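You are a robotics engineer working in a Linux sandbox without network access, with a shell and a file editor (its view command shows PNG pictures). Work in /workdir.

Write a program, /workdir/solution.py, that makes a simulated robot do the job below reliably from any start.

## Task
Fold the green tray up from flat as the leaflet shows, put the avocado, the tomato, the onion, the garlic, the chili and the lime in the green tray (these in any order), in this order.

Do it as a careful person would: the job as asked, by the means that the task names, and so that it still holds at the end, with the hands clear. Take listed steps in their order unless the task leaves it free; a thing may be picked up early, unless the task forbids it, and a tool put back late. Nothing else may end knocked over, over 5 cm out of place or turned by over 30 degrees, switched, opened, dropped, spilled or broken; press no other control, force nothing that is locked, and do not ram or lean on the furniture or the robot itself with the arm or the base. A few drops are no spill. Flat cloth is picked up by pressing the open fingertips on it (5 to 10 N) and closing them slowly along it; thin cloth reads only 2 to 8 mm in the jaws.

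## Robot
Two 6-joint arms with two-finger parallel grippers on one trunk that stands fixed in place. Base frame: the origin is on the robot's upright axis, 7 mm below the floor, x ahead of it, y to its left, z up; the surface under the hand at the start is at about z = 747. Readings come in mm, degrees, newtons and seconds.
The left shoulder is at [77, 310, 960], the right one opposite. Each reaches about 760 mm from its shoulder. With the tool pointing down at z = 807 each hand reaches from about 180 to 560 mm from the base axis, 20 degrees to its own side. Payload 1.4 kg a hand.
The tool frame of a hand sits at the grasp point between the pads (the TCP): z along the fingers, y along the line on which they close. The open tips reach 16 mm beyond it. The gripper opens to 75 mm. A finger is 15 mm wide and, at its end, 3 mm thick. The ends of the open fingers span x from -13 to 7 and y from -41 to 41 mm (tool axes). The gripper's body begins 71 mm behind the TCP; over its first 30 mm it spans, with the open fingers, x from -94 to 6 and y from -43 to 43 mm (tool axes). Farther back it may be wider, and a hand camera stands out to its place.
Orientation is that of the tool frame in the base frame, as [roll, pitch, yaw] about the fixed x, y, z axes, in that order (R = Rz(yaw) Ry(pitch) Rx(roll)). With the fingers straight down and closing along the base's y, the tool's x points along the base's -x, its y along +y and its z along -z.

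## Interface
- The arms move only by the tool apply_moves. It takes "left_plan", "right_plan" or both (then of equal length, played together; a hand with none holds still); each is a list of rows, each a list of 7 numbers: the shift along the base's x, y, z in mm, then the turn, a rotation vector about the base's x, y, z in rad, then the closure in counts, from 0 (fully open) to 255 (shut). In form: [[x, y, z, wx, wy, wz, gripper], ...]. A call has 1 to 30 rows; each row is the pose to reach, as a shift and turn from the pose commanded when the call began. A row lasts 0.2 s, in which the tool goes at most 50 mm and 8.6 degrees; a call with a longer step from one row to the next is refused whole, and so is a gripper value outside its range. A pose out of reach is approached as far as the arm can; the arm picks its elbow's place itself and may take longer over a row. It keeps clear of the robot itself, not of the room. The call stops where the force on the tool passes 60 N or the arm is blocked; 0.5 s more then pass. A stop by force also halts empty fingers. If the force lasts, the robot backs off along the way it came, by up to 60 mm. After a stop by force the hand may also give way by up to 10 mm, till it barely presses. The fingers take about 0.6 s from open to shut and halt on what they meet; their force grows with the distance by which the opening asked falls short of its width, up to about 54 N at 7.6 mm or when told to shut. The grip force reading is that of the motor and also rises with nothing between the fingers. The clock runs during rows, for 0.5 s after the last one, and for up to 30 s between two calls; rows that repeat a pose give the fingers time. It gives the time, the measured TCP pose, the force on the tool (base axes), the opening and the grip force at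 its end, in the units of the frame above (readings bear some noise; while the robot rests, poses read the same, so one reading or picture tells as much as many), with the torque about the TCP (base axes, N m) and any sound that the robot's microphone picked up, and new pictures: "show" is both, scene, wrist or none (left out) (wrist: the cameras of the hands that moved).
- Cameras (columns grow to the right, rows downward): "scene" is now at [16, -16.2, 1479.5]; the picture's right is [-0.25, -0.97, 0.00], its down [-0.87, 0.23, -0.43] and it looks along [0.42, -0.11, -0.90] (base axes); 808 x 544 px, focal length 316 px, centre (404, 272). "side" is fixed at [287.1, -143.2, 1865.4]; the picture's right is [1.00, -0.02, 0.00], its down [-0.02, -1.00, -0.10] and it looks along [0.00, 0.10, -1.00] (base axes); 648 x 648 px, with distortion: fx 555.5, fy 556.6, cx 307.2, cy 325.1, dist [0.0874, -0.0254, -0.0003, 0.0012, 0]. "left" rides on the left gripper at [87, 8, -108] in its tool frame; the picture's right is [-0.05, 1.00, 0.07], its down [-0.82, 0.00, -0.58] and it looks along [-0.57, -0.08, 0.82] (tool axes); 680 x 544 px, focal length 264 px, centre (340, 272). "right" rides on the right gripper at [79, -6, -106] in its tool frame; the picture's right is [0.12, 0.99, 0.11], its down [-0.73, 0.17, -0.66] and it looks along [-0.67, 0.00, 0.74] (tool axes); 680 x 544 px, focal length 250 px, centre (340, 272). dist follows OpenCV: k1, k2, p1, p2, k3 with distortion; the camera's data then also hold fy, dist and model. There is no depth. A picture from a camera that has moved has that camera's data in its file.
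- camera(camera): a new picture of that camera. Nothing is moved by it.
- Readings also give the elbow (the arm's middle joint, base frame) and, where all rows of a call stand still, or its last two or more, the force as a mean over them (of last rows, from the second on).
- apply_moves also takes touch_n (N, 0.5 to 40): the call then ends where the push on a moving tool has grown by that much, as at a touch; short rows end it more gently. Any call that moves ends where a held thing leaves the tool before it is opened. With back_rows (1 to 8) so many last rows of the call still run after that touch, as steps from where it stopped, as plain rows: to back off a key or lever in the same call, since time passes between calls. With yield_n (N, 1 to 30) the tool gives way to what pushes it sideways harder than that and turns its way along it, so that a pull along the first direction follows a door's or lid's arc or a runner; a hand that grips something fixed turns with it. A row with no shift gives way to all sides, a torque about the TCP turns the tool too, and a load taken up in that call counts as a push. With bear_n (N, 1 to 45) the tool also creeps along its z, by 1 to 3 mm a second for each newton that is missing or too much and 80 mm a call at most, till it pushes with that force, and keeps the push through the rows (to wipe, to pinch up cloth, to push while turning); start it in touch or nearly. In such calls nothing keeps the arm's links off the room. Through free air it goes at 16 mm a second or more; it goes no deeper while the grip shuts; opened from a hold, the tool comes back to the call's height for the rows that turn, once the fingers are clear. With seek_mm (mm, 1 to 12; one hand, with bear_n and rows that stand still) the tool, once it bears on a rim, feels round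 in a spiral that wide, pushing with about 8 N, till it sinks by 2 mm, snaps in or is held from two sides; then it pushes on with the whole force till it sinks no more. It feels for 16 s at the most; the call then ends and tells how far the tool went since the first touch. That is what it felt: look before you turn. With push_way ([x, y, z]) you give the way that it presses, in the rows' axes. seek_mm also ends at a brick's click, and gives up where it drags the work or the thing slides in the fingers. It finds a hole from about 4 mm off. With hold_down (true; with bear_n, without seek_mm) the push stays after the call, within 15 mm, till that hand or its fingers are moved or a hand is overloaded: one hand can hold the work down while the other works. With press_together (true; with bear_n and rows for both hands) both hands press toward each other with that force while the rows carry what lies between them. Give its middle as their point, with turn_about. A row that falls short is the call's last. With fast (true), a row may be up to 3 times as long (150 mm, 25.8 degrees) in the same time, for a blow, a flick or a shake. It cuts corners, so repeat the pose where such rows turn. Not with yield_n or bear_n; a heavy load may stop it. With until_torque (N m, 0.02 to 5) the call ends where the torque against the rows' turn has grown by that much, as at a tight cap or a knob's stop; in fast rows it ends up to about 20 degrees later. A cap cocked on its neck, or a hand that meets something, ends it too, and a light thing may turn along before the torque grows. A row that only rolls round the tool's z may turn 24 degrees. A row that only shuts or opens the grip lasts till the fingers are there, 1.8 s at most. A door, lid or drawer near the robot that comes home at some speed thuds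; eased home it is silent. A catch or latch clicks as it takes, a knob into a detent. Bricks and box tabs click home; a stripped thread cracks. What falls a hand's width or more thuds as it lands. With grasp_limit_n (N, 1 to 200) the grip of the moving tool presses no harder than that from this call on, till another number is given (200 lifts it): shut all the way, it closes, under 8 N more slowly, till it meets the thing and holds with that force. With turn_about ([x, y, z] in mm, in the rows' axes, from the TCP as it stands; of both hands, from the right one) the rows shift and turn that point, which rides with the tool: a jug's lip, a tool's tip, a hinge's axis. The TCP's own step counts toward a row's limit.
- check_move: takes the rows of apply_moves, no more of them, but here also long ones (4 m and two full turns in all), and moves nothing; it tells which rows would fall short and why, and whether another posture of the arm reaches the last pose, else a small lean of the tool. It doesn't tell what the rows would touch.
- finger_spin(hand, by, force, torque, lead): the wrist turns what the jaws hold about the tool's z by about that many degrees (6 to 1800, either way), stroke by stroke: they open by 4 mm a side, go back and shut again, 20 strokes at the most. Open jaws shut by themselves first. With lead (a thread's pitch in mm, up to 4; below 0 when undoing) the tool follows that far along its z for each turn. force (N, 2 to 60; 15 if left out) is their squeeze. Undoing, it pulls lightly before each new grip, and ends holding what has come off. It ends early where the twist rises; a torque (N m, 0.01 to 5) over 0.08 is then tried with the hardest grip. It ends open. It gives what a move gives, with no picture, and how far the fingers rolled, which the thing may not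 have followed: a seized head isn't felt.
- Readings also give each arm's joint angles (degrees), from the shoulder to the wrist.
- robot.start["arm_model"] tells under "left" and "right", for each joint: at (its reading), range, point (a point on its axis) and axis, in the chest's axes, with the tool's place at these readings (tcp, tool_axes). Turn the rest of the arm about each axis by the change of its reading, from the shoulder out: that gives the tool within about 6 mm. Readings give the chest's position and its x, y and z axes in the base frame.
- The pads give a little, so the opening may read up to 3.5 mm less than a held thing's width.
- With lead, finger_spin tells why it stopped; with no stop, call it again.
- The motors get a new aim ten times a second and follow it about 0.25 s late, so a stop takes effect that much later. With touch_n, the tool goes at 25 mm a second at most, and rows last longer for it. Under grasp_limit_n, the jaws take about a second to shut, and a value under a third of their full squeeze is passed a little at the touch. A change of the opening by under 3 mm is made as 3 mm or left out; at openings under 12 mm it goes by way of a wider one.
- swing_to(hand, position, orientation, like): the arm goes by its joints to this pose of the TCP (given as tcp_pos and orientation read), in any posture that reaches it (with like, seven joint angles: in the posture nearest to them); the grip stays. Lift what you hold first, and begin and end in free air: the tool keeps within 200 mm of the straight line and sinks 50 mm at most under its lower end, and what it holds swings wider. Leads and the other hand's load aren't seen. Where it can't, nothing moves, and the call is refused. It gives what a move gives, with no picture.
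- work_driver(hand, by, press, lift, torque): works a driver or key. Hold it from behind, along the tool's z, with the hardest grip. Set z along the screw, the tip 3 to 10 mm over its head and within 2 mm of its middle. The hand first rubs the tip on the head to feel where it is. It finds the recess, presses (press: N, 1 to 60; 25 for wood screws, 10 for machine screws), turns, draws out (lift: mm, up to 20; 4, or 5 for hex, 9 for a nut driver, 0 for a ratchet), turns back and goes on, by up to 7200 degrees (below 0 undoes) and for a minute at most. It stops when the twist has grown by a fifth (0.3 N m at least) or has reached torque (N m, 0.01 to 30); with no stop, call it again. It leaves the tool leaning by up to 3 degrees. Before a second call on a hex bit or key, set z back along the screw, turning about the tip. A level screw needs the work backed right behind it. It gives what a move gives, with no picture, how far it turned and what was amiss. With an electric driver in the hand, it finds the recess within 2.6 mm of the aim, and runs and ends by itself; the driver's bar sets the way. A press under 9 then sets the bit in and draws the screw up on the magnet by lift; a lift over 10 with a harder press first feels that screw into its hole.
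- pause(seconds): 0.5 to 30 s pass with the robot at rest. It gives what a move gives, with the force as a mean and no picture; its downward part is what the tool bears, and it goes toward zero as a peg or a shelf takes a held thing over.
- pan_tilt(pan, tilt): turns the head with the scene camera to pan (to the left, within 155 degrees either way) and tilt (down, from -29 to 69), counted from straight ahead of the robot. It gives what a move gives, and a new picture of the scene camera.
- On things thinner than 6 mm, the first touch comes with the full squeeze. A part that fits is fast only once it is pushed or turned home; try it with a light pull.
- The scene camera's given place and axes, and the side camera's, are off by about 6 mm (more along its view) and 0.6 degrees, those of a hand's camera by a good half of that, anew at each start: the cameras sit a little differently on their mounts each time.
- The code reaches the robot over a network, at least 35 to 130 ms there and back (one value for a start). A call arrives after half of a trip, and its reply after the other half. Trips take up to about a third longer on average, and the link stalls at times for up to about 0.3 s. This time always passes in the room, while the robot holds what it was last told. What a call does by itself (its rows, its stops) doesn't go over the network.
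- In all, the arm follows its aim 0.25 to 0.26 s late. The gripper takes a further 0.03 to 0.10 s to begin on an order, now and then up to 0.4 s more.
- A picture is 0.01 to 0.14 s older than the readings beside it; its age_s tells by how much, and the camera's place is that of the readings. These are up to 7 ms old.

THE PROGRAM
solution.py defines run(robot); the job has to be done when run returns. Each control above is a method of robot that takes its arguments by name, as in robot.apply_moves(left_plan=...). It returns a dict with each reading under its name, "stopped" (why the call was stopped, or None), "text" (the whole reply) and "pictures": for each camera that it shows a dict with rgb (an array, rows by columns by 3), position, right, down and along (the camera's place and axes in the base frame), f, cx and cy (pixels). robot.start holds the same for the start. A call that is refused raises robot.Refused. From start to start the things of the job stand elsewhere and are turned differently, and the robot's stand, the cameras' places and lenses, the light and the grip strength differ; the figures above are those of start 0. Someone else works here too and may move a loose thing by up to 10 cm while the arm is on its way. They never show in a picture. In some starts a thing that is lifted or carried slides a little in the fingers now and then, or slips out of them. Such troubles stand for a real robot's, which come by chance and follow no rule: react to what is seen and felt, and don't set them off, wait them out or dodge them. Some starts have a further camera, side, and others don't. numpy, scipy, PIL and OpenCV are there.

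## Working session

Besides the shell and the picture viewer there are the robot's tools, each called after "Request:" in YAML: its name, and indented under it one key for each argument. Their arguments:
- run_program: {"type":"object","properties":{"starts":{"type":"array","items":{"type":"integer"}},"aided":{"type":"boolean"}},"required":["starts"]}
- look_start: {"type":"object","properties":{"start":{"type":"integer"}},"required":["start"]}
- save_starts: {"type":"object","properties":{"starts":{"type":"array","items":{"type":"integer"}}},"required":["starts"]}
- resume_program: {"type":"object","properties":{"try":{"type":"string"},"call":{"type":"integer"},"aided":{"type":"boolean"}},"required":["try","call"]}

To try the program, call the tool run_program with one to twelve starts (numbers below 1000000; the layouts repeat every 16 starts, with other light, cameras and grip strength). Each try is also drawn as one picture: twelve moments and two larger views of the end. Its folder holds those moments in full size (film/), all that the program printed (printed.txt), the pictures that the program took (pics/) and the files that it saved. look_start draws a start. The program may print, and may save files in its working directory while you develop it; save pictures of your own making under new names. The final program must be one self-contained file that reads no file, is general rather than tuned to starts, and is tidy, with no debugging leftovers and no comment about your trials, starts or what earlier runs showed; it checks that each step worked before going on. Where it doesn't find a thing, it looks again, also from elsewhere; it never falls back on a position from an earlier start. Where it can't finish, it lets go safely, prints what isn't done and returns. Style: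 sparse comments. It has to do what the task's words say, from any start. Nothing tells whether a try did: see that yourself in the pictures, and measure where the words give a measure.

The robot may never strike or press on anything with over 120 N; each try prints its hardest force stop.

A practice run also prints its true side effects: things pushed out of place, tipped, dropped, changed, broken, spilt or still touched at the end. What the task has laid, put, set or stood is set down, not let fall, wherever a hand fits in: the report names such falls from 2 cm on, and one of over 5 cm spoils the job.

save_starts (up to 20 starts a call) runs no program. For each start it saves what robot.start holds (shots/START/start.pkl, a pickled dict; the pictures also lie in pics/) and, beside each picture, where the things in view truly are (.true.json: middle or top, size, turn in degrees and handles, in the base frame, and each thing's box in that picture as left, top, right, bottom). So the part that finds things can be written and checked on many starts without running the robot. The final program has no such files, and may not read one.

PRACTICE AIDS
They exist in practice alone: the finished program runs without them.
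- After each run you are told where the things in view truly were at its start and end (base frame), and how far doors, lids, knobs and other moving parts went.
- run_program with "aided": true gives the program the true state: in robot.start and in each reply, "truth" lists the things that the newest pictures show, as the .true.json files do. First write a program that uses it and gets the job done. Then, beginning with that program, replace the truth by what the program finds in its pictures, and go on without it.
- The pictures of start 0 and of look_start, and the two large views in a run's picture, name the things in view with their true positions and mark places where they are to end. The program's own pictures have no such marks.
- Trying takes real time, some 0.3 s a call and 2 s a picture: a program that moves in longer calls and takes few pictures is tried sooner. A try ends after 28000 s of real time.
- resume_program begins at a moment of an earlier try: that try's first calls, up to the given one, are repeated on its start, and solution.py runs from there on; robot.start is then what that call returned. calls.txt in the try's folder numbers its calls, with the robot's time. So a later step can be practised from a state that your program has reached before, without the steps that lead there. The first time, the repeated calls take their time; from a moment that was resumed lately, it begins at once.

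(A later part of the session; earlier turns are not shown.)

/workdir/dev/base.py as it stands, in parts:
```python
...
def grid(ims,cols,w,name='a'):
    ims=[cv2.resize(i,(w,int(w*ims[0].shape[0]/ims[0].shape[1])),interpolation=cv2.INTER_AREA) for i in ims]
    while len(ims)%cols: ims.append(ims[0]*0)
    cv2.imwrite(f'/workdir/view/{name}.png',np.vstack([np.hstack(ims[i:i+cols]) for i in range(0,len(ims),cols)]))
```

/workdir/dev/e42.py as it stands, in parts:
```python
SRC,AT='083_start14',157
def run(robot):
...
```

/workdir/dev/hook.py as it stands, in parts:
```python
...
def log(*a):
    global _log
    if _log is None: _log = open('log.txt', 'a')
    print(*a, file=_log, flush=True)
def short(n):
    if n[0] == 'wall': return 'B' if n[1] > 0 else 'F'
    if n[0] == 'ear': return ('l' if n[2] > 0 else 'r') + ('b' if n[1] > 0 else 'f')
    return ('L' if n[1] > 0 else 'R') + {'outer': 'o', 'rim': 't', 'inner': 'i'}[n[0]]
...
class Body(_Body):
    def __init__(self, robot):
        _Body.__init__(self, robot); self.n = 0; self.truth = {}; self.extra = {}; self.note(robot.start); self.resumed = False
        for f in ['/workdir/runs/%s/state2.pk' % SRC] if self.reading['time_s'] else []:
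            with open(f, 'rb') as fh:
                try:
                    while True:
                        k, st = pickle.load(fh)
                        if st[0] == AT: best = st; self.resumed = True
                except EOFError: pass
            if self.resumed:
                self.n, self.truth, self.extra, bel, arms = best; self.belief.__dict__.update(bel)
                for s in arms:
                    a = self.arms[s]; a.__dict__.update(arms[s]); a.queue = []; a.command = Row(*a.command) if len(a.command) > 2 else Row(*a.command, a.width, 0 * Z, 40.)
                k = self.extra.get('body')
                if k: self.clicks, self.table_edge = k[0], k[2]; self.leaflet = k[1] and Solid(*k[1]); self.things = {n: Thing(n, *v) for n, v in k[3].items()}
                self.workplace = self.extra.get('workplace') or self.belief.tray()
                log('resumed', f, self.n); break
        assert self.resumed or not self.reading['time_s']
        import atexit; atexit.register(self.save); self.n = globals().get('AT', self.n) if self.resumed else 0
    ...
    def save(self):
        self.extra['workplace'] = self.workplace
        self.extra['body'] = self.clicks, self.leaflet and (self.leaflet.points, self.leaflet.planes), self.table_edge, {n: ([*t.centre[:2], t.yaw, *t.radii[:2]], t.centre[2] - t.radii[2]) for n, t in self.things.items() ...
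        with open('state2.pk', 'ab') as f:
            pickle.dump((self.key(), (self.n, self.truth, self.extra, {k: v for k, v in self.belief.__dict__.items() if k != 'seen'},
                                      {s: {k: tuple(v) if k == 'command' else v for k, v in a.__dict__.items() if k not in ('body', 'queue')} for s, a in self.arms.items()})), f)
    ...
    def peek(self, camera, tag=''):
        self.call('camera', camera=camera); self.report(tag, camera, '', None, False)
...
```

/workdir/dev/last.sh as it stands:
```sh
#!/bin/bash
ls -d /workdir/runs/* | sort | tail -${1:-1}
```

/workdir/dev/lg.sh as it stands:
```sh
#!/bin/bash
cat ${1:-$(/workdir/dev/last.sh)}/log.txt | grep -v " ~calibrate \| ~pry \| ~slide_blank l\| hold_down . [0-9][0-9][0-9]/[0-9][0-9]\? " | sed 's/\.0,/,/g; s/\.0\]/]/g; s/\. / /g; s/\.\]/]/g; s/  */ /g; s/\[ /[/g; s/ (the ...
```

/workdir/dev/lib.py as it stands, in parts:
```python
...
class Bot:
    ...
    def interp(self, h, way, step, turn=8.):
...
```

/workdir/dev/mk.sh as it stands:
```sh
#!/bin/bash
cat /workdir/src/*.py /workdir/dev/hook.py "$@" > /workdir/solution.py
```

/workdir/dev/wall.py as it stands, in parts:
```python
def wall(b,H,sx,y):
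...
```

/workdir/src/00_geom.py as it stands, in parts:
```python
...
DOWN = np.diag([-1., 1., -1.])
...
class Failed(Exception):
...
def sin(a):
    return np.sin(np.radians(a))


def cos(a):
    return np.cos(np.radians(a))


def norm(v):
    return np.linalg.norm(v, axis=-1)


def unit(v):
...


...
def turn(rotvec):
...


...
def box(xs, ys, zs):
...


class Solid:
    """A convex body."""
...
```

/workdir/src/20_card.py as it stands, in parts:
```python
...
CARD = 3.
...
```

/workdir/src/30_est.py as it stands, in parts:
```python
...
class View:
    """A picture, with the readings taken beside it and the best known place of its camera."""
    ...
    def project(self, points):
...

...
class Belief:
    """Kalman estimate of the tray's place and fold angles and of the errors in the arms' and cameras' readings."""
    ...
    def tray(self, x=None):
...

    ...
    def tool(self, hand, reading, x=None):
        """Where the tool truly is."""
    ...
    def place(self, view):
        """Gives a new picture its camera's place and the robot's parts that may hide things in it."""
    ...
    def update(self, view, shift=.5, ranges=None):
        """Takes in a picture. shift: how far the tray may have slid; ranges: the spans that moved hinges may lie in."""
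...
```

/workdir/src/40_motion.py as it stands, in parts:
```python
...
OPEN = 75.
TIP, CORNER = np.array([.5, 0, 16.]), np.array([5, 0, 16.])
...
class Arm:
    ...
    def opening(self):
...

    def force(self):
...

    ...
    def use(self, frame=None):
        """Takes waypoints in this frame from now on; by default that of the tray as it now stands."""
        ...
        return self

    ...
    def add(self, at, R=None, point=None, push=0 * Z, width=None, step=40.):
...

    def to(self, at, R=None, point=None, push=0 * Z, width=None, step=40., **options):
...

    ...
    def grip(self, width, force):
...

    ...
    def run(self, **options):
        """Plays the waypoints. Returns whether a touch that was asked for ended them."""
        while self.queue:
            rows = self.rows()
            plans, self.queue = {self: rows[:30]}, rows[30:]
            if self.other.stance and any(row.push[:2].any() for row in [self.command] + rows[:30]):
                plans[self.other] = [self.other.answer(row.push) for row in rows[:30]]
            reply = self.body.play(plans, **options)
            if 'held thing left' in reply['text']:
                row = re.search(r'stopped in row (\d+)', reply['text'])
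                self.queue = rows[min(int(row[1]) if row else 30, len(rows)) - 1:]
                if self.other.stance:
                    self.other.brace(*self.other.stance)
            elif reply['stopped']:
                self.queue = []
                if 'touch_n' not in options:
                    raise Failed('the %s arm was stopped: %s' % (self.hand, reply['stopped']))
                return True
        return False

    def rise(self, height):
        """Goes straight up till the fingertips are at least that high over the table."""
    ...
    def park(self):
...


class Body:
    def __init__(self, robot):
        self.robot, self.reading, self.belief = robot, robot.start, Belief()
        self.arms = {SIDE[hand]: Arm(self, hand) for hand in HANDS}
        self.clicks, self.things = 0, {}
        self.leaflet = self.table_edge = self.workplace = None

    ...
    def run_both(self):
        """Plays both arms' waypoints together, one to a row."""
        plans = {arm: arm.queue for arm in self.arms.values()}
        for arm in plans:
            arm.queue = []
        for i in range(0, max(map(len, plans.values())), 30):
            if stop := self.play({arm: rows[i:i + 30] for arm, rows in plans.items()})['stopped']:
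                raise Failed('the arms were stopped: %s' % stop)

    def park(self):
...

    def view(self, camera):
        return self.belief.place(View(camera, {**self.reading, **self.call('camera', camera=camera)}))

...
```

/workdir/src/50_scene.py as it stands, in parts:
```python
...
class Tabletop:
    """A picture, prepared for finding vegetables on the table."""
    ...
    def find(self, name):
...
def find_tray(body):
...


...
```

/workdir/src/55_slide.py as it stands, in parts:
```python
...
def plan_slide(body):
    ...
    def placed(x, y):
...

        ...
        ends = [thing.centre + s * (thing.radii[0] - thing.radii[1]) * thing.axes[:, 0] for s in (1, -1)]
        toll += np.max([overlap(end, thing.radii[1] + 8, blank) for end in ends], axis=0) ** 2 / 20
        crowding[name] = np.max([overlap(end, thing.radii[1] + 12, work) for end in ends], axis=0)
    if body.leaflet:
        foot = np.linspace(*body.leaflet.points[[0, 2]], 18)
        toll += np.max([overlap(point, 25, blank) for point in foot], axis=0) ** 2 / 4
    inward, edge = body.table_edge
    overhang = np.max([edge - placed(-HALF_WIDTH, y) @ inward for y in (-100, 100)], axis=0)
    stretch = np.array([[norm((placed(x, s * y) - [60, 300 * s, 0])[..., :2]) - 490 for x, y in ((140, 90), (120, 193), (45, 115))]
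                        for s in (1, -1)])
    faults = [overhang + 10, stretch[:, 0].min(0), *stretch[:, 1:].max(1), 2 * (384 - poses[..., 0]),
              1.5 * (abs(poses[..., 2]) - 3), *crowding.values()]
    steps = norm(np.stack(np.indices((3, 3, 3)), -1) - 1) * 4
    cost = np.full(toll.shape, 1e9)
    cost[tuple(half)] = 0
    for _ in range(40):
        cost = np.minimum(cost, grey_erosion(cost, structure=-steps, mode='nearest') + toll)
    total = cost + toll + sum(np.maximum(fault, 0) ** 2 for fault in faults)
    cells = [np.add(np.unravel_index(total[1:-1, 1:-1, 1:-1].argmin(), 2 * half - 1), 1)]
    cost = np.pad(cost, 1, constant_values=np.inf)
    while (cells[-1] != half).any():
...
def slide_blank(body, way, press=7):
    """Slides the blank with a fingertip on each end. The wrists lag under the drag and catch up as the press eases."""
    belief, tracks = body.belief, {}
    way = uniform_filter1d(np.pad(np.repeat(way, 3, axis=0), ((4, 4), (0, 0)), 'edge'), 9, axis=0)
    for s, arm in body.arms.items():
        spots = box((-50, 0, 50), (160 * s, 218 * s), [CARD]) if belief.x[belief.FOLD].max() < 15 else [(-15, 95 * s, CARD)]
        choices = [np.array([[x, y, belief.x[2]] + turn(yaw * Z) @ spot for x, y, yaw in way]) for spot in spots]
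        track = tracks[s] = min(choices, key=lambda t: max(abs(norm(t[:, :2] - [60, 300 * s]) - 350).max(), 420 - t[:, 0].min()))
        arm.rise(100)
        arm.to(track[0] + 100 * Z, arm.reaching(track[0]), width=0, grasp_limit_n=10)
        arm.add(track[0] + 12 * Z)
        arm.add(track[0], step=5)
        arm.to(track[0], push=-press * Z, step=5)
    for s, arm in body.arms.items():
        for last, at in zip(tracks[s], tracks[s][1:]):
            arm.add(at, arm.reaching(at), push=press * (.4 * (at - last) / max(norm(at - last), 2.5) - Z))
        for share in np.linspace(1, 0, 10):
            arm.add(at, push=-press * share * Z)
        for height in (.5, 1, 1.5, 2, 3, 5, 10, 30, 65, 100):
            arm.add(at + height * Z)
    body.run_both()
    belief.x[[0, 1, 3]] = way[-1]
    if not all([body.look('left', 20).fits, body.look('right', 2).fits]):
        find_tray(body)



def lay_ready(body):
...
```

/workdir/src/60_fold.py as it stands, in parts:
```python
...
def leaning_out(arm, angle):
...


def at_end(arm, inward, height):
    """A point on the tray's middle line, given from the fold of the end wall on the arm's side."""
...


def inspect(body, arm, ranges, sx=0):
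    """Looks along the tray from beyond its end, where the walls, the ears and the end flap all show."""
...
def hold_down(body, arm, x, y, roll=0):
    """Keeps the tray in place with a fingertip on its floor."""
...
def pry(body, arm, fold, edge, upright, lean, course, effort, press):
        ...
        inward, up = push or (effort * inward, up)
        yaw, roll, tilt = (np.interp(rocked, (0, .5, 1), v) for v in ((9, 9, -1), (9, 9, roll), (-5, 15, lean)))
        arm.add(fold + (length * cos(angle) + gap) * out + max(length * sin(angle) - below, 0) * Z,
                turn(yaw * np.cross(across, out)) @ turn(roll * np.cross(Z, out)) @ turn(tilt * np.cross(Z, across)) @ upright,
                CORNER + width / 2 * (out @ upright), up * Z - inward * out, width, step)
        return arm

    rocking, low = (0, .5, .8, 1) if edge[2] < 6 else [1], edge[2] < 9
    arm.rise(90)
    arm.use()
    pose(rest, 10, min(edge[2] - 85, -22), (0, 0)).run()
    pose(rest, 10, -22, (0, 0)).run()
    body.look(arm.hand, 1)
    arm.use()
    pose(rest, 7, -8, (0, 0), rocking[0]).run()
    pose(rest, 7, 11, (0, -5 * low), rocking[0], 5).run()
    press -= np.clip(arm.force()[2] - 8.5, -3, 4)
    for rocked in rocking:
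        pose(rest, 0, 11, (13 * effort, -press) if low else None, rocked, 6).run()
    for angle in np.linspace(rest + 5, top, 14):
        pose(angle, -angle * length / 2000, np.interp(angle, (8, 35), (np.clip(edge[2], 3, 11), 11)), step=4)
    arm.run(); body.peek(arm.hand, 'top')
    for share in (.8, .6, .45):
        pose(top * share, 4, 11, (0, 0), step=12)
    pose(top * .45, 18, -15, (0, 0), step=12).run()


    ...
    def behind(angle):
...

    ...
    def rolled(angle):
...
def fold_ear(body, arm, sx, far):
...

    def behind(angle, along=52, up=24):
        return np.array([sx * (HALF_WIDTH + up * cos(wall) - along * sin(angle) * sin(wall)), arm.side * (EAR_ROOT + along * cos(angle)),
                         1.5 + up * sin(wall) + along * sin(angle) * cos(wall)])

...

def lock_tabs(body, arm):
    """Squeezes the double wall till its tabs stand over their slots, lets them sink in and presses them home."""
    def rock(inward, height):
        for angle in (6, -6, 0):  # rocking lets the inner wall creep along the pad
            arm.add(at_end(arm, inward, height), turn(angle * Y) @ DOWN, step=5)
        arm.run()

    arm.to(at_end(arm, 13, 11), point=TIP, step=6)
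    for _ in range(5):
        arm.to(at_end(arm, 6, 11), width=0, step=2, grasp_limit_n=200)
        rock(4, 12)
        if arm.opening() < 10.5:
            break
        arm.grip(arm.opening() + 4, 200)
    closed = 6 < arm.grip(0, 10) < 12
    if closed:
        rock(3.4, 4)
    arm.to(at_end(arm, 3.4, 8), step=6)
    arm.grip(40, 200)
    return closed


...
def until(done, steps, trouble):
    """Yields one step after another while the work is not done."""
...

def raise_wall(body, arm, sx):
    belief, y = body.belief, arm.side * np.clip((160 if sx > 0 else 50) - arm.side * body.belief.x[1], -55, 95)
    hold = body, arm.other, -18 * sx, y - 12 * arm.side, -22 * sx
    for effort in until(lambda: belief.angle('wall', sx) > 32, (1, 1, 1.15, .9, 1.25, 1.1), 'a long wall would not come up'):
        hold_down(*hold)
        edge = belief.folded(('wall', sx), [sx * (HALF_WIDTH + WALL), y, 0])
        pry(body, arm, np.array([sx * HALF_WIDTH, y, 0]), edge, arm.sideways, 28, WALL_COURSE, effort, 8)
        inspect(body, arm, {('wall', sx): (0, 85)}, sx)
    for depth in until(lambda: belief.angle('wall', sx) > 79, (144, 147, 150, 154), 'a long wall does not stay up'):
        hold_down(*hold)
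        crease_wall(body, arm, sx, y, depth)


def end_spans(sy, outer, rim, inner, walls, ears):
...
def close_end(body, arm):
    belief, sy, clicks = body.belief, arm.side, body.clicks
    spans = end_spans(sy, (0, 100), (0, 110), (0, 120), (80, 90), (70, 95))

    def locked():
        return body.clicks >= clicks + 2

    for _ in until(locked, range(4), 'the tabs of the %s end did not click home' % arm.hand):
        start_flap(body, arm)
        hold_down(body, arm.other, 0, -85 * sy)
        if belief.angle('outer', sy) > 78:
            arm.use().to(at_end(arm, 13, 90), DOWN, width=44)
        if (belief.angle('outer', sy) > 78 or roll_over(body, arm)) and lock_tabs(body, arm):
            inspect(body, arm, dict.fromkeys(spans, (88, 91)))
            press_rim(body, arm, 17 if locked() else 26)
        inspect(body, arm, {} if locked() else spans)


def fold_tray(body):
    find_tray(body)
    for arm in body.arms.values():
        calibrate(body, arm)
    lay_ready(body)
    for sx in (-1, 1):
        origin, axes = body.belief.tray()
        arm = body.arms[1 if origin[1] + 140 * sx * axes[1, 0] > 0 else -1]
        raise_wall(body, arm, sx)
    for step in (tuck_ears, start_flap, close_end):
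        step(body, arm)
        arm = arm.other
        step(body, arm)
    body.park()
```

View /workdir/view/a.png

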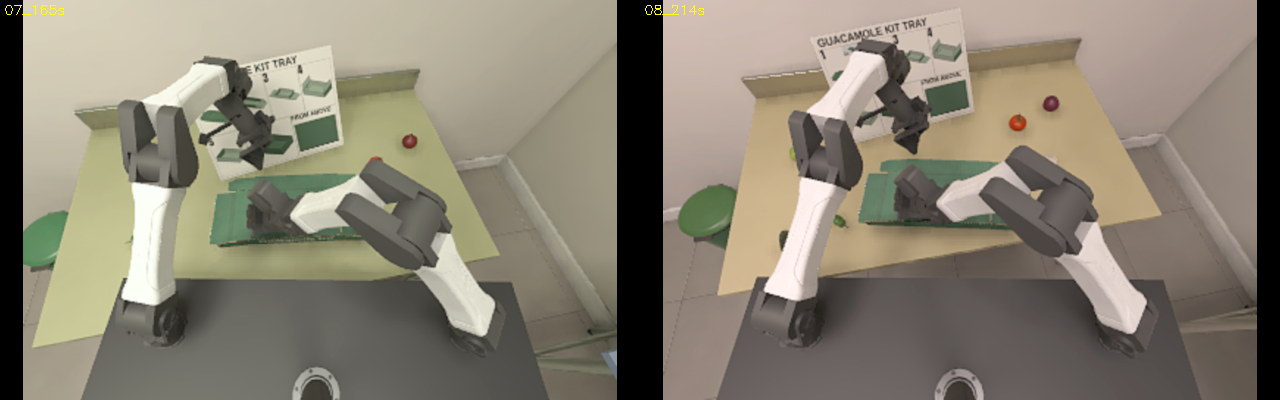

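```bash
cd /workdir && python3 - <<'E'
p='src/55_slide.py'; s=open(p).read()
s=s.replace("""    stretch = np.array([[norm((placed(x, s * y) - [60, 300 * s, 0])[..., :2]) - 490 for x, y in ((140, 90), (120, 193), (45, 115))]
                        for s in (1, -1)])
    faults = [overhang + 10, stretch[:, 0].min(0), *stretch[:, 1:].max(1), 2 * (384 - poses[..., 0]),
              1.5 * (abs(poses[..., 2]) - 3), *crowding.values()]
""","""    wall, ear, floor = ([norm((placed(x, s * y) - [60, 300 * s, 0])[..., :2]) for s in (1, -1)] for x, y in ((140, 90), (120, 193), (45, 115)))
    if body.stage == 'far wall':
        faults = [overhang - 28, np.min(wall, axis=0) - 462, 2 * (348 - poses[..., 0])]
    else:
        faults = [overhang + 10, np.max(ear, axis=0) - 485, np.max(floor, axis=0) - 485, 2 * (384 - poses[..., 0]), *crowding.values()]
    faults += [1.5 * (abs(poses[..., 2]) - 3), poses[..., 0] - 400]
""")
s=s.replace("""        spots = box((-50, 0, 50), (160 * s, 218 * s), [CARD]) if belief.x[belief.FOLD].max() < 15 else [(-15, 95 * s, CARD)]
""","""        xs = [50 * sx for sx in (-1, 1) if belief.angle('wall', sx) < 15] + [0]
        flat = max(belief.angle('outer', s), belief.angle('ear', 1, s), belief.angle('ear', -1, s)) < 15
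        spots = box(xs, (160 * s, 218 * s), [CARD]) if flat else [(-15, 90 * s, CARD)]
""")
open(p,'w').write(s)
p='src/40_motion.py'; s=open(p).read()
s=s.replace("self.leaflet = self.table_edge = self.workplace = None","self.leaflet = self.table_edge = self.workplace = self.stage = None")
s=s.replace("raise Failed('the %s arm was stopped: %s' % (self.hand, reply['stopped']))","raise Failed(reply['stopped'])").replace("raise Failed('the arms were stopped: %s' % stop)","raise Failed(stop)")
s=s.replace("""    def view(self, camera):
""","""    def let_go(self):
        for arm in self.arms.values():
            arm.queue, arm.stance = [], None
        for arm in self.arms.values():
            if arm.opening() > 4:
                arm.grip(min(arm.opening() + 25, OPEN), 200)
        self.park()

    def view(self, camera):
""")
open(p,'w').write(s)
p='src/60_fold.py'; s=open(p).read()
a=s.index("    arm.rise(90)\n    arm.use().to([*behind(rest - 25)[:2], 90]"); b=s.index("def lock_tabs")
s=s[:a]+'''    def rolled(angle):  # the tip has to lead: a push on the ear's top would dig its foot into the card
        return turn(sx * np.interp(angle, (-30, 0, 55, 100), (5, 22, 22, 0)) * Y) @ leaning_out(arm, 25)

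    arm.rise(90)
    arm.use().to([*behind(rest - 25)[:2], 90], rolled(rest - 25), width=0, grasp_limit_n=200)
    arm.add(behind(rest - 25) + 5 * Z, step=20)
    for stretch in np.array_split([*np.linspace(rest - 10, far, 12), far, far], 4):
        for angle in stretch:
            push = np.array([-2 * sx * cos(angle), -2 * arm.side * sin(angle), 1.5 * (5 < angle < 90)])
            arm.add(behind(angle), rolled(angle), push=push, step=12)
        arm.run()
        if norm(arm.force()) > 13:
            break
    for angle in np.linspace(angle, angle / 3, 7):
        arm.add(behind(angle), step=15)
    arm.to([*behind(angle)[:2], 95])
    inspect(body, arm, {('ear', sx, arm.side): (-20, 110)})


def roll_over(body, arm):
    """Sweeps the flap up and over the ears with the back of a finger, and ends with the jaws astride the double wall."""
    def sweep(inward, height, width, ahead, up):
        arm.add(at_end(arm, inward, height), DOWN, TIP - arm.side * (width / 2 + 1.5) * Y, up * Z - arm.side * ahead * Y, width, 6)

    arm.rise(110)
    arm.use().to(at_end(arm, -124, 115), DOWN, width=0, grasp_limit_n=200)
    arm.add(at_end(arm, -126, 25), step=20)
    for waypoint in ((-120, 6, 0, 0, 0), (-108, 6, 0, 2, 0), (-99, 27, 0, 3, 1), (-87, 46, 0, 4, 1), (-72, 63, 0, 4, 1), (-54, 75, 0, 4, 1),
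                     (-26, 79, 0, 4, 0), (0, 82, 0, 4, 0), (20, 80, 30, 4, 0), (34, 72, 58, 3, -2)):
        sweep(*waypoint)
    for inward, height, width, down in ((38, 60, 64, 4), (38, 50, 63, 4), (36, 42, 52, 4), (32, 34, 36, 4), (26, 27, 28, 4),
                                        (30, 20, 33, 1), (30, 10, 33, 1)):
        sweep(inward, height, width, 0, -down)
        arm.run()
        if arm.force()[2] > 20:
            return False
    return True


def gather(body, arm):
    """Does the same for a flap that is curled already: one finger pushes its wall upright, the other comes down on the curl."""
    arm.rise(110)
    arm.use()
    for inward, height, roll, width, ahead in ((-66, 100, 35, 72, 0), (-64, 20, 35, 72, 0), (-35, 29, 35, 72, 2), (-2, 40, 35, 72, 5),
                                               (-2, 42, 35, 48, 5), (-2, 37, 15, 42, 4), (-2, 28, 0, 32, 3), (-3, 11, 0, 33, 0)):
        arm.to(at_end(arm, inward, height), turn(-roll * arm.side * X) @ DOWN, TIP + arm.side * width / 2 * Y,
               -arm.side * ahead * Y, width, 30 if height > 90 else 7)
        if arm.force()[2] > 20:
            return False
    return True


'''+s[b:]
s=s.replace("def behind(angle, along=52, up=24):","def behind(angle, along=52, up=20):")
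s=s.replace("""    arm.to(at_end(arm, 13, 11), point=TIP, step=6)
    for _ in range(5):""","""    for width in (33, 28, 23, 18, 14):
        arm.add(at_end(arm, width / 2 - 2, 11), point=TIP, width=width, step=6)
    for _ in range(5):""")
s=s.replace("""end_spans(sy, (0, 100), (0, 110), (0, 120), (80, 90), (70, 95))""","""end_spans(sy, (0, 100), (-45, 140), (30, 60), (80, 90), (70, 95))""")
s=s.replace("""        if belief.angle('outer', sy) > 78:
            arm.use().to(at_end(arm, 13, 90), DOWN, width=44)
        if (belief.angle('outer', sy) > 78 or roll_over(body, arm)) and lock_tabs(body, arm):""","""        curled = belief.angle('rim', sy) + belief.angle('inner', sy) > 55
        if (gather if curled else roll_over)(body, arm) and lock_tabs(body, arm):""")
s=s.replace("def raise_wall(body, arm, sx):\n    belief, y = body.belief, arm.side * np.clip((160 if sx > 0 else 50) - arm.side * body.belief.x[1], -55, 95)\n",
"""def raise_wall(body, sx):
    body.stage = 'far wall' if sx > 0 else 'the rest'
    lay_ready(body)
    belief, (origin, axes) = body.belief, body.workplace
    arm = body.arms[1 if origin[1] + 140 * sx * axes[1, 0] > 0 else -1]
    y = arm.side * np.clip((160 if sx > 0 else 50) - arm.side * origin[1], -55, 95)
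""")
a=s.index("def fold_tray")
s=s[:a]+'''def persist(step, body, *arguments):
    """Takes a step, and after a mishap lets go and begins it anew."""
    for last in (False, False, True):
        try:
            return step(body, *arguments)
        except Failed as trouble:
            if last:
                raise
            print('Beginning a step anew: %s.' % trouble)
            body.let_go()


def fold_tray(body):
    find_tray(body)
    for arm in body.arms.values():
        persist(calibrate, body, arm)
    for sx in (1, -1):
        persist(raise_wall, body, sx)
    for step, sides in ((tuck_ears, (1, -1)), (start_flap, (-1, 1)), (close_end, (1, -1))):
        for side in sides:
            persist(step, body, body.arms[side])


'''
s=s.replace("""    for _ in until(locked, range(4), 'the tabs of the %s end did not click home' % arm.hand):
        start_flap""","""    hold_down(body, arm.other, 0, -85 * sy)
    inspect(body, arm, spans)
    for _ in until(locked, range(4), 'the tabs of the %s end did not click home' % arm.hand):
        start_flap""")
s=s.replace("arm.run(); body.peek(arm.hand, 'top')","arm.run()")
open(p,'w').write(s)
p='dev/hook.py'; s=open(p).read()
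s=s.replace("self.workplace = self.extra.get('workplace') or self.belief.tray()","self.workplace = self.extra.get('workplace') or self.belief.tray(); self.stage = self.extra.get('stage')")
s=s.replace("self.extra['workplace'] = self.workplace","self.extra['workplace'] = self.workplace; self.extra['stage'] = self.stage")
s=s.replace("def short(n):","_print = print\ndef print(*a, **k):\n    _print(*a, **k) if k else log('SAY', *a)\ndef short(n):")
open(p,'w').write(s)
E
cat > dev/e32.py <<'E'
def run(robot):
    body=Body(robot)
    try: fold_tray(body)
    except Failed as e: log('FAILED',e)
    body.let_go()
E
cat > dev/e43.py <<'E'
SRC,AT='083_start4',220
def run(robot):
    body=Body(robot)
    try:
        for s in (1,-1): close_end(body,body.arms[s])
    except Failed as e: log('FAILED',e)
    body.let_go()
E
dev/mk.sh dev/e43.py; cat dev/tplan.py
```

```text
exec(open('/workdir/dev/shots.py').read())
class Fake: pass
def fake(i):
    s,d=shot(i); d={**shot(i%16)[1],**shot(i%16+16)[1],**d}; b=Fake(); b.leaflet=None
    for j in (i%16,i%16+16):
        s,_=shot(j); B=b.belief=Belief(); v=B.place(View('scene',s)); search_tray(B,v); B.update(v); t=d['green tray']; off=B.x[:3]-t['centre']+1.5*Z
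        leaf=find_leaflet(v,B.x[2]); e=find_table_edge(B,v)
        if j<16: b.table_edge=e[0],e[1]-off@e[0]
        if leaf: b.leaflet=leaf.placed(-off,np.eye(3))
    B=b.belief=Belief(); B.x[:4]=[*t['centre'][:2],t['centre'][2]-1.5,(t['yaw']+180)%180-90]; b.reading=s
    b.things={n:Thing(n,[*d[n]['centre'][:2],d[n]['yaw'],d[n]['size'][0]/2,d[n]['size'][1]/2],B.x[2]) for n in VEG if n in d}
    return b
def topview(b,poses):
    im=np.full((330,600,3),255,np.uint8); P=lambda p:np.int32(np.array([300-p[...,1]/2.2,390-p[...,0]/2.2]).T)
    for k,p in enumerate(poses):
        for s in panel_solids(pose_panels(np.array([p[0],p[1],0]),turn(p[2]*Z),[0]*12)): cv2.polylines(im,[cv2.convexHull(P(s.points))],True,(0,140,0) if k else (190,190,190))
    for t in b.things.values(): cv2.ellipse(im,tuple(P(t.centre).tolist()),(int(t.radii[0]/2.2),int(t.radii[1]/2.2)),-90-t.yaw,0,360,(0,0,255),2)
    if b.leaflet: cv2.polylines(im,[cv2.convexHull(P(b.leaflet.points))],True,(255,0,0))
    e=b.table_edge; cv2.polylines(im,[P(np.array([e[0]*e[1]+k*np.cross(Z,e[0]) for k in(-600,600)]))],False,0); cv2.rectangle(im,(0,0),(600,330),0); return im
if __name__=='__main__':
    ims=[]
    for i in range(16):
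        b=fake(i); t0=time.time(); way,bad=plan_slide(b); print(i,way[0],way[-1],len(way),bad,'%.1fs'%(time.time()-t0)); ims.append(topview(b,way[[0,-1]]))
    grid(ims,4,380)
```

Request:
resume_program:
  try: "083_start4"
  call: 220
  aided: true

```text
start 4: the program ran to its end; ended at 535 s after 80 calls; force stops 1, the hardest at 60 N; side effects: none; picture: runs/085_start4/film.png
truly, at the start (base frame, mm): green tray middle [331.0, 140.0, 746.0], turned -53.0 degrees; avocado middle [529.0, 498.0, 771.0], turned 78.0 degrees; green tray inside top [335.0, 142.0, 748.0], turned -53.0 degrees; tomato middle [549.0, -182.0, 764.0], turned -92.0 degrees; onion middle [644.0, -305.0, 772.0], turned 61.0 degrees; garlic middle [343.0, -215.0, 766.0], turned -149.0 degrees; chili middle [297.0, 494.0, 756.0], turned 114.0 degrees; lime middle [399.0, 489.0, 768.0], turned -35.0 degrees; green tray right front ear middle [342.0, -63.0, 746.0], turned to 0.0 degrees (shut 90.0, open 0.0); green tray front wall middle [240.0, 72.0, 746.0], turned to 0.0 degrees (shut 90.0, open 0.0); green tray right outer wall middle [427.0, 11.0, 746.0], turned to 0.0 degrees (shut 90.0, open 0.0); green tray right wall top middle [444.0, -13.0, 746.0], turned to 0.0 degrees (shut 90.0, open 0.0); green tray right inner wall middle [462.0, -37.0, 746.0], turned to 0.0 degrees (shut 90.0, open 0.0); green tray left inner wall middle [201.0, 316.0, 746.0], turned to 0.0 degrees (shut 90.0, open 0.0); green tray left back ear middle [320.0, 342.0, 746.0], turned to 0.0 degrees (shut 90.0, open 0.0); green tray left wall top middle [218.0, 292.0, 746.0], turned to 0.0 degrees (shut 90.0, open 0.0)
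truly, at the end (base frame, mm): green tray middle [373.0, 59.0, 746.0], turned -84.0 degrees; avocado middle [529.0, 498.0, 771.0], turned 78.0 degrees; green tray inside top [377.0, 59.0, 748.0], turned -84.0 degrees; tomato middle [549.0, -182.0, 764.0], turned -92.0 degrees; onion middle [644.0, -305.0, 772.0], turned 61.0 degrees; garlic middle [343.0, -215.0, 766.0], turned -149.0 degrees; chili middle [297.0, 494.0, 756.0], turned 114.0 degrees; lime middle [399.0, 489.0, 768.0], turned -35.0 degrees; green tray left wall top middle [361.0, 188.0, 799.0], turned to 89.0 degrees (shut 90.0, open 0.0); green tray left outer wall middle [360.0, 192.0, 773.0], turned to 89.5 degrees (shut 90.0, open 0.0); green tray left front ear middle [313.0, 184.0, 772.0], turned to 89.7 degrees (shut 90.0, open 0.0); green tray left inner wall middle [361.0, 185.0, 773.0], turned to 90.3 degrees (shut 90.0, open 0.0); green tray left back ear middle [408.0, 193.0, 772.0], turned to 89.7 degrees (shut 90.0, open 0.0); green tray right wall top middle [386.0, -71.0, 799.0], turned to 89.5 degrees (shut 90.0, open 0.0); green tray right front ear middle [339.0, -75.0, 772.0], turned to 89.7 degrees (shut 90.0, open 0.0)
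truly, parts that move: green tray right front ear turns from 90 (shut) to 0 (open) degrees: 0 at the start, -15.9 to 153.9 on the way, 89.7 at the end; green tray front wall turns from 90 (shut) to 0 (open) degrees: 0 at the start, 0 to 141.9 on the way, 89.4 at the end; green tray right outer wall turns from 90 (shut) to 0 (open) degrees: 0 at the start, 0 to 90.4 on the way, 89.5 at the end; green tray right wall top turns from 90 (shut) to 0 (open) degrees: 0 at the start, 0 to 98.6 on the way, 89.5 at the end; green tray right inner wall turns from 90 (shut) to 0 (open) degrees: 0 at the start, 0 to 110.9 on the way, 89.7 at the end; green tray left inner wall turns from 90 (shut) to 0 (open) degrees: 0 at the start, 0 to 112.1 on the way, 90.3 at the end; green tray left back ear turns from 90 (shut) to 0 (open) degrees: 0 at the start, -21 to 158.6 on the way, 89.7 at the end; green tray left wall top turns from 90 (shut) to 0 (open) degrees: 0 at the start, 0 to 98.5 on the way, 89 at the end
```

```bash
cd /workdir && dev/lg.sh; grep "gather l\|lock_tabs l" $(dev/last.sh)/moves.txt | sed 's/  */ /g' | head -24
```

```text
resumed /workdir/runs/083_start4/state2.pk 220
#228 close_end l 219/1 B87 lb82 Lo49(49) Lt60(56) Li52(56) F86 lf82(83) T[380 56 746 5]
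 #240 heard: click, click
#245 close_end l 207/2 B89 lb90 Lo89(90) Lt90(80) Li90(99) F88 lf90(90) T[385 56 746 3]
#255 close_end l 208/1 lb90(90) Lt90(89) Li90(90) T[385 55 746 3]
#266 close_end r 262/7 B88 rb82 F88 rf80 Ro27(26) Rt-9(1) Ri12(1) T[381 54 746 4]
 #273 stopped in row 2 (right hand): the held thing left the tool
#286 close_end r 202/0 B89 rb90 F88 rf90 Ro89(90) Rt90(79) Ri90(100) T[386 54 746 5]
 #290 heard: click, click
#296 close_end r 199/0 Rt90(90) Ri90(90) T[385 55 746 5]
#229 gather l [ 1 200 101] w71.5 g0 [-2 0 1]
#230 gather l [ 1 199 21] w71.5 g0 [0 0 1]
#231 gather l [ 0 165 32] w71.5 g0 [ 1 2 -2]
#232 gather l [ 0 134 41] w72.0 g2 [ 1 5 -1]
#233 gather l [ 1 133 44] w48.2 g2 [ 2 1 -2]
#234 gather l [ 1 132 40] w42.5 g1 [-1 3 3]
#235 gather l [ 1 133 31] w30.8 g2 [-2 3 1]
#236 gather l [ 1 136 13] w34.0 g0 [-1 0 1]
#237 lock_tabs l [ 2 128 13] w8.5 g59 [1 0 5]
#239 lock_tabs l [ 6 132 12] w9.0 g12 [-2 1 0]
#241 lock_tabs l [ 6 131 9] w9.0 g12 [2 0 3]
#242 lock_tabs l [ 3 131 9] w40.0 g0 [ 1 -1 0]
```

```bash
cd /workdir && for r in runs/083_*; do grep survey $r/log.txt | sed 's/.*off//; s/  */ /g; s/\[ /[/g; s/\.//g' | sed -n '1p;$p'; done; ls -d runs/058_* | tr '\n' ' '; ls runs/058_start1*/ | head -20 | tr '\n' ' '; tail -22 $(ls -d runs/058_* | head -1)/solution.py; cat dev/tscene.py dev/shots.py
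```

```text
 [4 -1 6] edge255 g[2 -6] a[6 0] t[-2 -2] o[-6 1] l[5 -1] c[1 -3]
 [4 -1 4] edge255 g[1 -6] a[5 -1] t[-3 -2] o[-6 1] l[4 -2] c[0 -4]
 [4 -3 4] edge299 g[1 -1] a[-10 2] t[2 -1] o[-2 1] l[-3 2] c[0 1]
 [3 -2 5] edge299 g[3 -1] a[-9 1] t[3 -1] o[0 0] l[-1 2] c[2 2]
 [-3 3 5] edge210 g[2 -1] a[-7 4] t[3 0] o[0 1] l[-4 -1] c[87 257]
 [-1 2 4] edge210 g[1 0] a[-8 4] t[3 0] o[0 2] l[-5 -1] c[84 257]
 [4 -1 3] edge210 g[-3 -2] a[-5 -1] t[-1 -3] o[-5 -1] l[-1 -3] c[-3 -4]
 [4 -3 3] edge210 g[-3 -1] a[-4 -1] t[0 -2] o[-4 0] l[0 -2] c[-2 -4]
 [5 -0 3] edge210 g[-4 2] a[1 -8] t[-5 -1] o[-9 0] l[2 -1] c[2 -1]
 [5 -1 3] edge210 g[-4 2] a[1 -9] t[-4 -1] o[-6 -1] l[2 -2] c[2 -2]
 [-6 -3 10] edge244 g[1 1] a[-7 -9] t[-1 2] o[-1 3] l[-2 0] c[-3 -2]
 [-6 -2 9] edge244 g[2 0] a[-6 -10] t[-1 2] o[0 2] l[-1 0] c[-2 -2]
 [11 -3 7] edge289 g[-5 0] a[-4 3] t[-4 -4] o[-9 2] l[4 5] c[1 3]
 [11 1 4] edge289 g[-3 -2] a[0 2] t[-1 -6] o[-7 0] l[8 3] c[4 2]
 [1 1 7] edge290 g[6 -3] a[-12 2] t[2 -1] o[0 -1] l[-7 1] c[-4 -1]
 [1 1 7] edge290 g[6 -1] a[-10 3] t[3 0] o[1 0] l[-5 2] c[-3 0]
runs/058_start11 runs/058_start16 runs/058_start4 runs/058_start7 runs/058_start11/: calls.txt film film.png log.txt look006.pk look008.pk look010.pk look012.pk look014.pk look018.pk look020.pk look022.pk look024.pk look026.pk look028.pk look030.pk look042.pk look043.pk look044.pk                 out.append(short(n) + ('%.0f' % a if est else '') + ('' if tr is None else '(%.0f)' % tr)); self.extra[n] = a, old[1] if tr is None else tr
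        if est: out.append('T%s' % B.x[:4].round(0).astype(int))
        if camera in HANDS:
            a = self.arms[SIDE[camera]]; p, R = a.tool(); o, T = B.tray()
            out.append('tip%s w%.0f F%s' % (((p + R @ a.point - o + (B.x[B.JITTER[:3]] if est else 0)) @ T).round(0).astype(int), a.opening(), a.force().round(0).astype(int)))
        log('#%d %s %s %s' % (self.n, tag, camera[0], text), *out)

_survey, _plan_slide = survey, plan_slide
def survey(body, *a, **k):
    r = _survey(body, *a, **k); t = body.truth.get('green tray'); off = body.belief.x[:3] - t['centre'] + 1.5 * Z if t else 0 * Z
    log('#%d survey T' % body.n, body.belief.x[:4].round(), 'off', off.round(), '' if body.leaflet else 'NOLEAF', 'edge%.0f' % body.table_edge[1], *[n[0] + str((g.centre - off - (body.truth[n]['centre'] if n in body.truth else 0))[:2].round().astype(int)) for n, g in body.things.items()]); return r
def plan_slide(body):
    r = _plan_slide(body); log('  plan', r[0][0].round(), r[0][-1].round(), r[1]); return r
def run(robot):
    body=Body(robot)
    try: fold_tray(body)
    except Failed as e: log('FAILED',e); print(e)
    survey(body,KINDS)
    for n,t in body.things.items():
        arm=body.arms[1 if t.centre[1]>body.belief.x[1] else -1]; R=arm.reaching(t.centre); arm.rise(120)
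        at=t.centre-110*R[:,2]; at[2]=max(at[2],body.belief.x[2]+110); arm.use(WORLD).to(at,arm.reaching(at),width=OPEN); body.view(arm.hand)
    body.park()
exec(open('/workdir/dev/shots.py').read())
def draw(v,B,leaf,edge,things):
    im=v.reading['pictures'][v.name]['rgb'][...,::-1].copy()
    if leaf: cv2.polylines(im,[cv2.convexHull(v.project(leaf.points).round().astype(np.int32))],True,(255,0,0),1)
    if edge: cv2.polylines(im,[v.project(np.array([edge[0]*edge[1]+k*np.cross(Z,edge[0])+B.x[2]*Z for k in(-500,500)])).round().astype(np.int32)],False,(0,0,255),1)
    S=unit(np.random.randn(600,3))
    for t in things:
        if t: cv2.polylines(im,[cv2.convexHull((v.project(t.centre+S*t.radii@t.axes.T)*16).astype(np.int32))],True,(255,0,255),1,cv2.LINE_AA,4); cv2.putText(im,t.name[0],tuple((v.project(t.centre)+12).astype(int).tolist()),0,.5,(255,255,0))
    return im
if __name__=='__main__':
  ims=[]; E={n:[] for n in VEG}; edges=[]
  for i in eval(sys.argv[1]):
    s,d=shot(i); B=Belief(); B.x[:3]=400,0,742; v=B.place(View('scene',s)); t=d['green tray']; t0=time.time(); msg=[]
    ok=search_tray(B,v); h=B.update(v); off=B.x[:3]-t['centre']+1.5*Z
    if not ok or norm(off[:2])>25: msg.append(('tray',ok,off,h))
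    leaf=find_leaflet(v,B.x[2]); edge=find_table_edge(B,v); edges.append('%d:%d/%d'%(i,edge[1]-off[0],np.degrees(np.arcsin(edge[0][1]))))
    T=Tabletop(v,B,leaf or LEAFLET); th={n:T.find(n) for n in VEG}
    for n,g in th.items():
        if n not in d: continue
        c=np.array(d[n]['centre']); vis=v.shows(c+np.array(box((-25,25),(-25,25),[0]))).all()
        if g and norm((g.centre-c-off)[:2])<35: E[n].append([*(g.centre-c-off)[:2],*(2*g.radii-d[n]['size'])[:2]])
        elif vis: msg.append((n,g and g.centre.round()))
    if msg: print(i,'' if leaf else 'noleaf',*msg); ims.append(draw(v,B,leaf,edge,th.values())[40:460,100:720])
  print('%.1fs'%(time.time()-t0),*edges[:32])
  for n in VEG: print(n,len(E[n]),np.mean(E[n],0),np.std(E[n],0),np.abs(E[n]).max(0))
  if ims: grid(ims[:9],3,500)
exec(open('/workdir/dev/base.py').read())
def shot(st):
    s=pickle.load(open(f'/workdir/shots/{st}/start.pkl','rb')); d={}
    for f in glob.glob(f'/workdir/shots/{st}/pics/*.true.json'):
        for t in json.load(open(f))['things']: d[t['name']]=t
    return s,d
VEG=('avocado','lime','chili','tomato','onion','garlic')
```

```bash
cd /workdir && cat > dev/tv.py <<'E'
# tv.py 'glob of view files' [cam filter] : find things in saved views
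exec(open('/workdir/dev/base.py').read())
VEG=('avocado','lime','chili','tomato','onion','garlic')
def states(run):
    out={}
    with open(run+'/state2.pk','rb') as fh:
        try:
            while True: k,st=pickle.load(fh); out[st[0]]=st
        except EOFError: pass
    return out
_S={}
def load(f):
    cam,r,shift,ranges,(x,cov,cg)=pickle.load(open(f,'rb')); p=r['pictures'][cam]; p['rgb']=cv2.imdecode(p['rgb'],1)
    B=Belief(); B.x,B.cov,B.card=x,cov,cg; v=B.place(View(cam,r)); run=os.path.dirname(f)
    if run not in _S: _S[run]=states(run)
    k=_S[run][max(_S[run])][2]['body']; truth={t['name']:t for t in r.get('truth',[])}
    tr=_S[run][int(f[-6:-3])][1].get('green tray'); off=B.x[:3]-tr['centre']+1.5*Z if tr else 0*Z
    return B,v,k[1] and Solid(*k[1]),k[2],truth,off
SPH=unit(np.random.randn(800,3))
def draw(v,things):
    im=v.reading['pictures'][v.name]['rgb'][...,::-1].copy()
    for t in things:
        if t: cv2.polylines(im,[cv2.convexHull((v.project(t.centre+SPH*t.radii@t.axes.T)*16).astype(np.int32))],True,(255,0,255),1,cv2.LINE_AA,4); cv2.putText(im,t.name[0],tuple((v.project(t.centre)+12).astype(int).tolist()),0,.6,(255,0,0),2)
    return im
if __name__=='__main__':
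    ims=[]
    for f in sorted(glob.glob('/workdir/runs/'+sys.argv[1]+'/view*.pk')):
        B,v,leaf,edge,truth,off=load(f)
        if v.name=='scene': continue
        p,R=B.tool(v.name,v.reading); n=min((k for k in VEG if k in truth),key=lambda k:norm(p+110*R[:,2]-truth[k]['centre']))
        t0=time.time(); g=Tabletop(v,B,leaf).find(n); t=truth[n]
        print(f[14:-3],n,g and ((g.centre-off-t['centre']).round(),(2*g.radii-t['size']).round(),round((g.yaw-t['yaw']+90)%180-90)),'%.1f'%(time.time()-t0))
        c=np.clip(v.project(np.array(t['centre'])+off).astype(int),90,[590,454]); ims.append(draw(v,[g])[c[1]-90:c[1]+90,c[0]-90:c[0]+90])
    grid(ims,6,200)
E
python3 dev/tv.py '058*'
```

```text
Traceback (most recent call last):
  File "/workdir/dev/tv.py", line 28, in <module>
    B,v,leaf,edge,truth,off=load(f)
                            ~~~~^^^
  File "/workdir/dev/tv.py", line 16, in load
    k=_S[run][max(_S[run])][2]['body']; truth={t['name']:t for t in r.get('truth',[])}
      ~~~~~~~~~~~~~~~~~~~~~~~~^^^^^^^^
KeyError: 'body'
```

View /workdir/view/a.png

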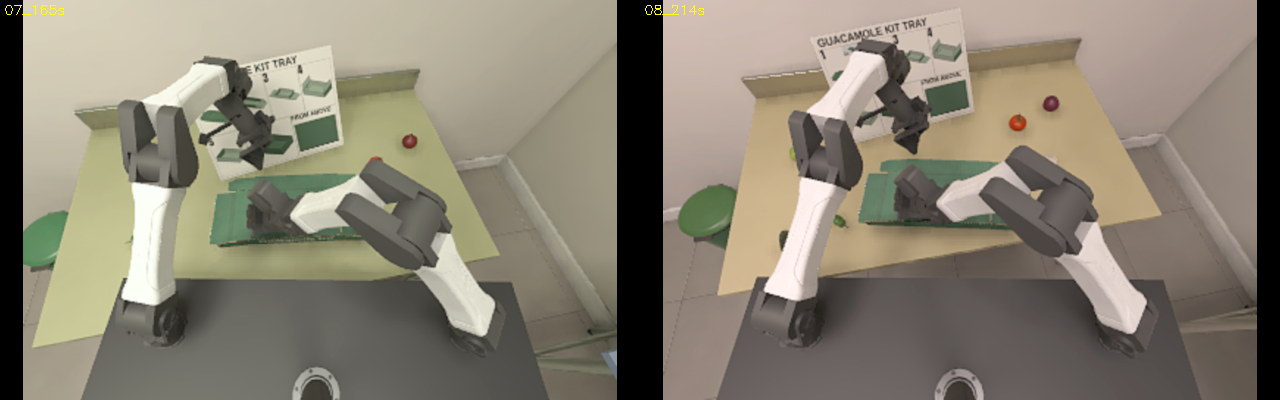

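```bash
cd /workdir && sed -i "s/\[2\]\['body'\]; truth/[2].get('body',[0,None,None]); truth/" dev/tv.py && python3 dev/tv.py '058*'
```

```text
058_start11/view150 garlic (array([-27., 812.,  93.]), array([-12., -10., -13.]), -12) 0.4
058_start11/view152 avocado (array([ -50.,  708., -733.]), array([3., 2., 2.]), -30) 0.6
058_start11/view154 tomato (array([ -46.,  708., -737.]), array([-1.,  2.,  5.]), 56) 0.5
058_start11/view157 onion (array([ -46.,  707., -742.]), array([-1., -3., -5.]), 88) 0.3
058_start11/view160 chili (array([ -46.,  712., -740.]), array([-23.,  -3.,  -0.]), 9) 0.7
058_start16/view174 garlic (array([ 2.,  1., -3.]), array([-3., -1., -6.]), -7) 0.4
058_start16/view176 avocado (array([-6., -3., -2.]), array([-7., -2., -2.]), 13) 0.6
058_start16/view178 tomato (array([ 3., -1., -0.]), array([ 0., -1., -0.]), 36) 0.3
058_start16/view180 onion (array([-1.,  1., -2.]), array([-2., -1., -3.]), -50) 0.3
058_start16/view182 lime (array([-0., -0., -0.]), array([1., 1., 1.]), -7) 0.3
058_start16/view184 chili (array([-2.,  1., -1.]), array([-22.,  -4.,  -0.]), 1) 0.3
058_start4/view169 garlic (array([-0.,  2., -3.]), array([-2., -3., -7.]), -72) 0.4
058_start4/view171 avocado (array([ 2., -6., -1.]), array([-7., -2., -2.]), 6) 0.4
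058_start4/view173 tomato None 0.4
058_start4/view175 onion (array([-6., -1., -3.]), array([-2., -3., -4.]), -79) 0.6
058_start4/view177 lime (array([ 6.,  1., -1.]), array([1., 0., 0.]), 0) 0.3
058_start4/view179 chili (array([ 4.,  1., -1.]), array([-21.,  -2.,  -0.]), -1) 0.3
058_start7/view167 garlic (array([-4., -1., -4.]), array([-4., -4., -8.]), -1) 0.5
058_start7/view169 avocado (array([-36.,  -0.,  -0.]), array([-17.,  -1.,  -1.]), 3) 0.5
058_start7/view171 tomato (array([-1., -2.,  2.]), array([3., 1., 3.]), -65) 0.4
058_start7/view173 onion (array([-3., -3., -1.]), array([-1., -2., -3.]), 71) 0.3
058_start7/view176 lime (array([-17.,   1.,  -0.]), array([ 1.,  1., -0.]), -9) 0.4
058_start7/view178 chili (array([-13.,  -2.,   1.]), array([-21.,  -2.,   0.]), -3) 0.4
```

View /workdir/view/a.png

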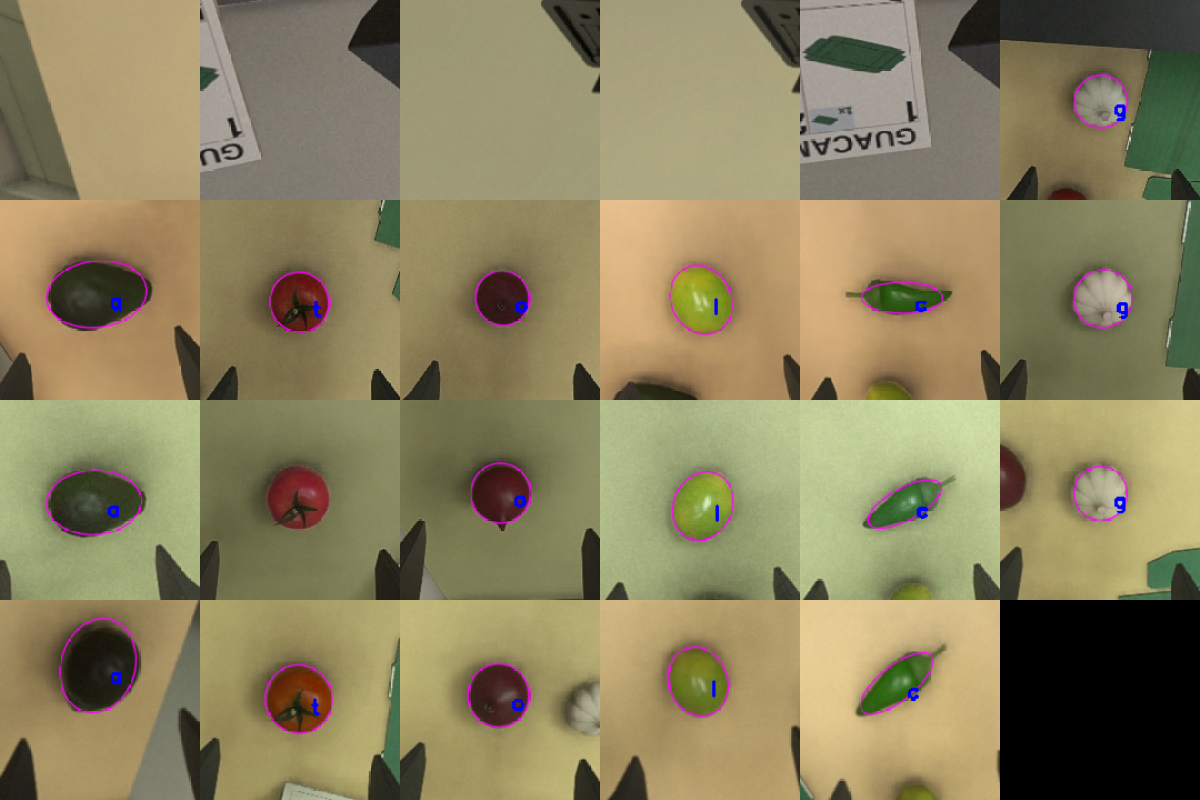

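```bash
cd /workdir && cat > /tmp/t3.py <<'E'
__name__='x'; exec(open('/workdir/dev/tv.py').read())
ims=[]
for r in ('083_start14','083_start10'):
    f=sorted(glob.glob('/workdir/runs/%s/view*.pk'%r))[-1]; B,v,leaf,edge,truth,off=load(f); B.update(v,3); T=Tabletop(v,B,leaf)
    im=draw(v,[T.find(n) for n in VEG]); im[T.hidden]=im[T.hidden]*.7+[70,0,0]; ims.append(im[60:460,50:750])
grid(ims,2,700)
E
python3 /tmp/t3.py
```

```text
(no output)
```

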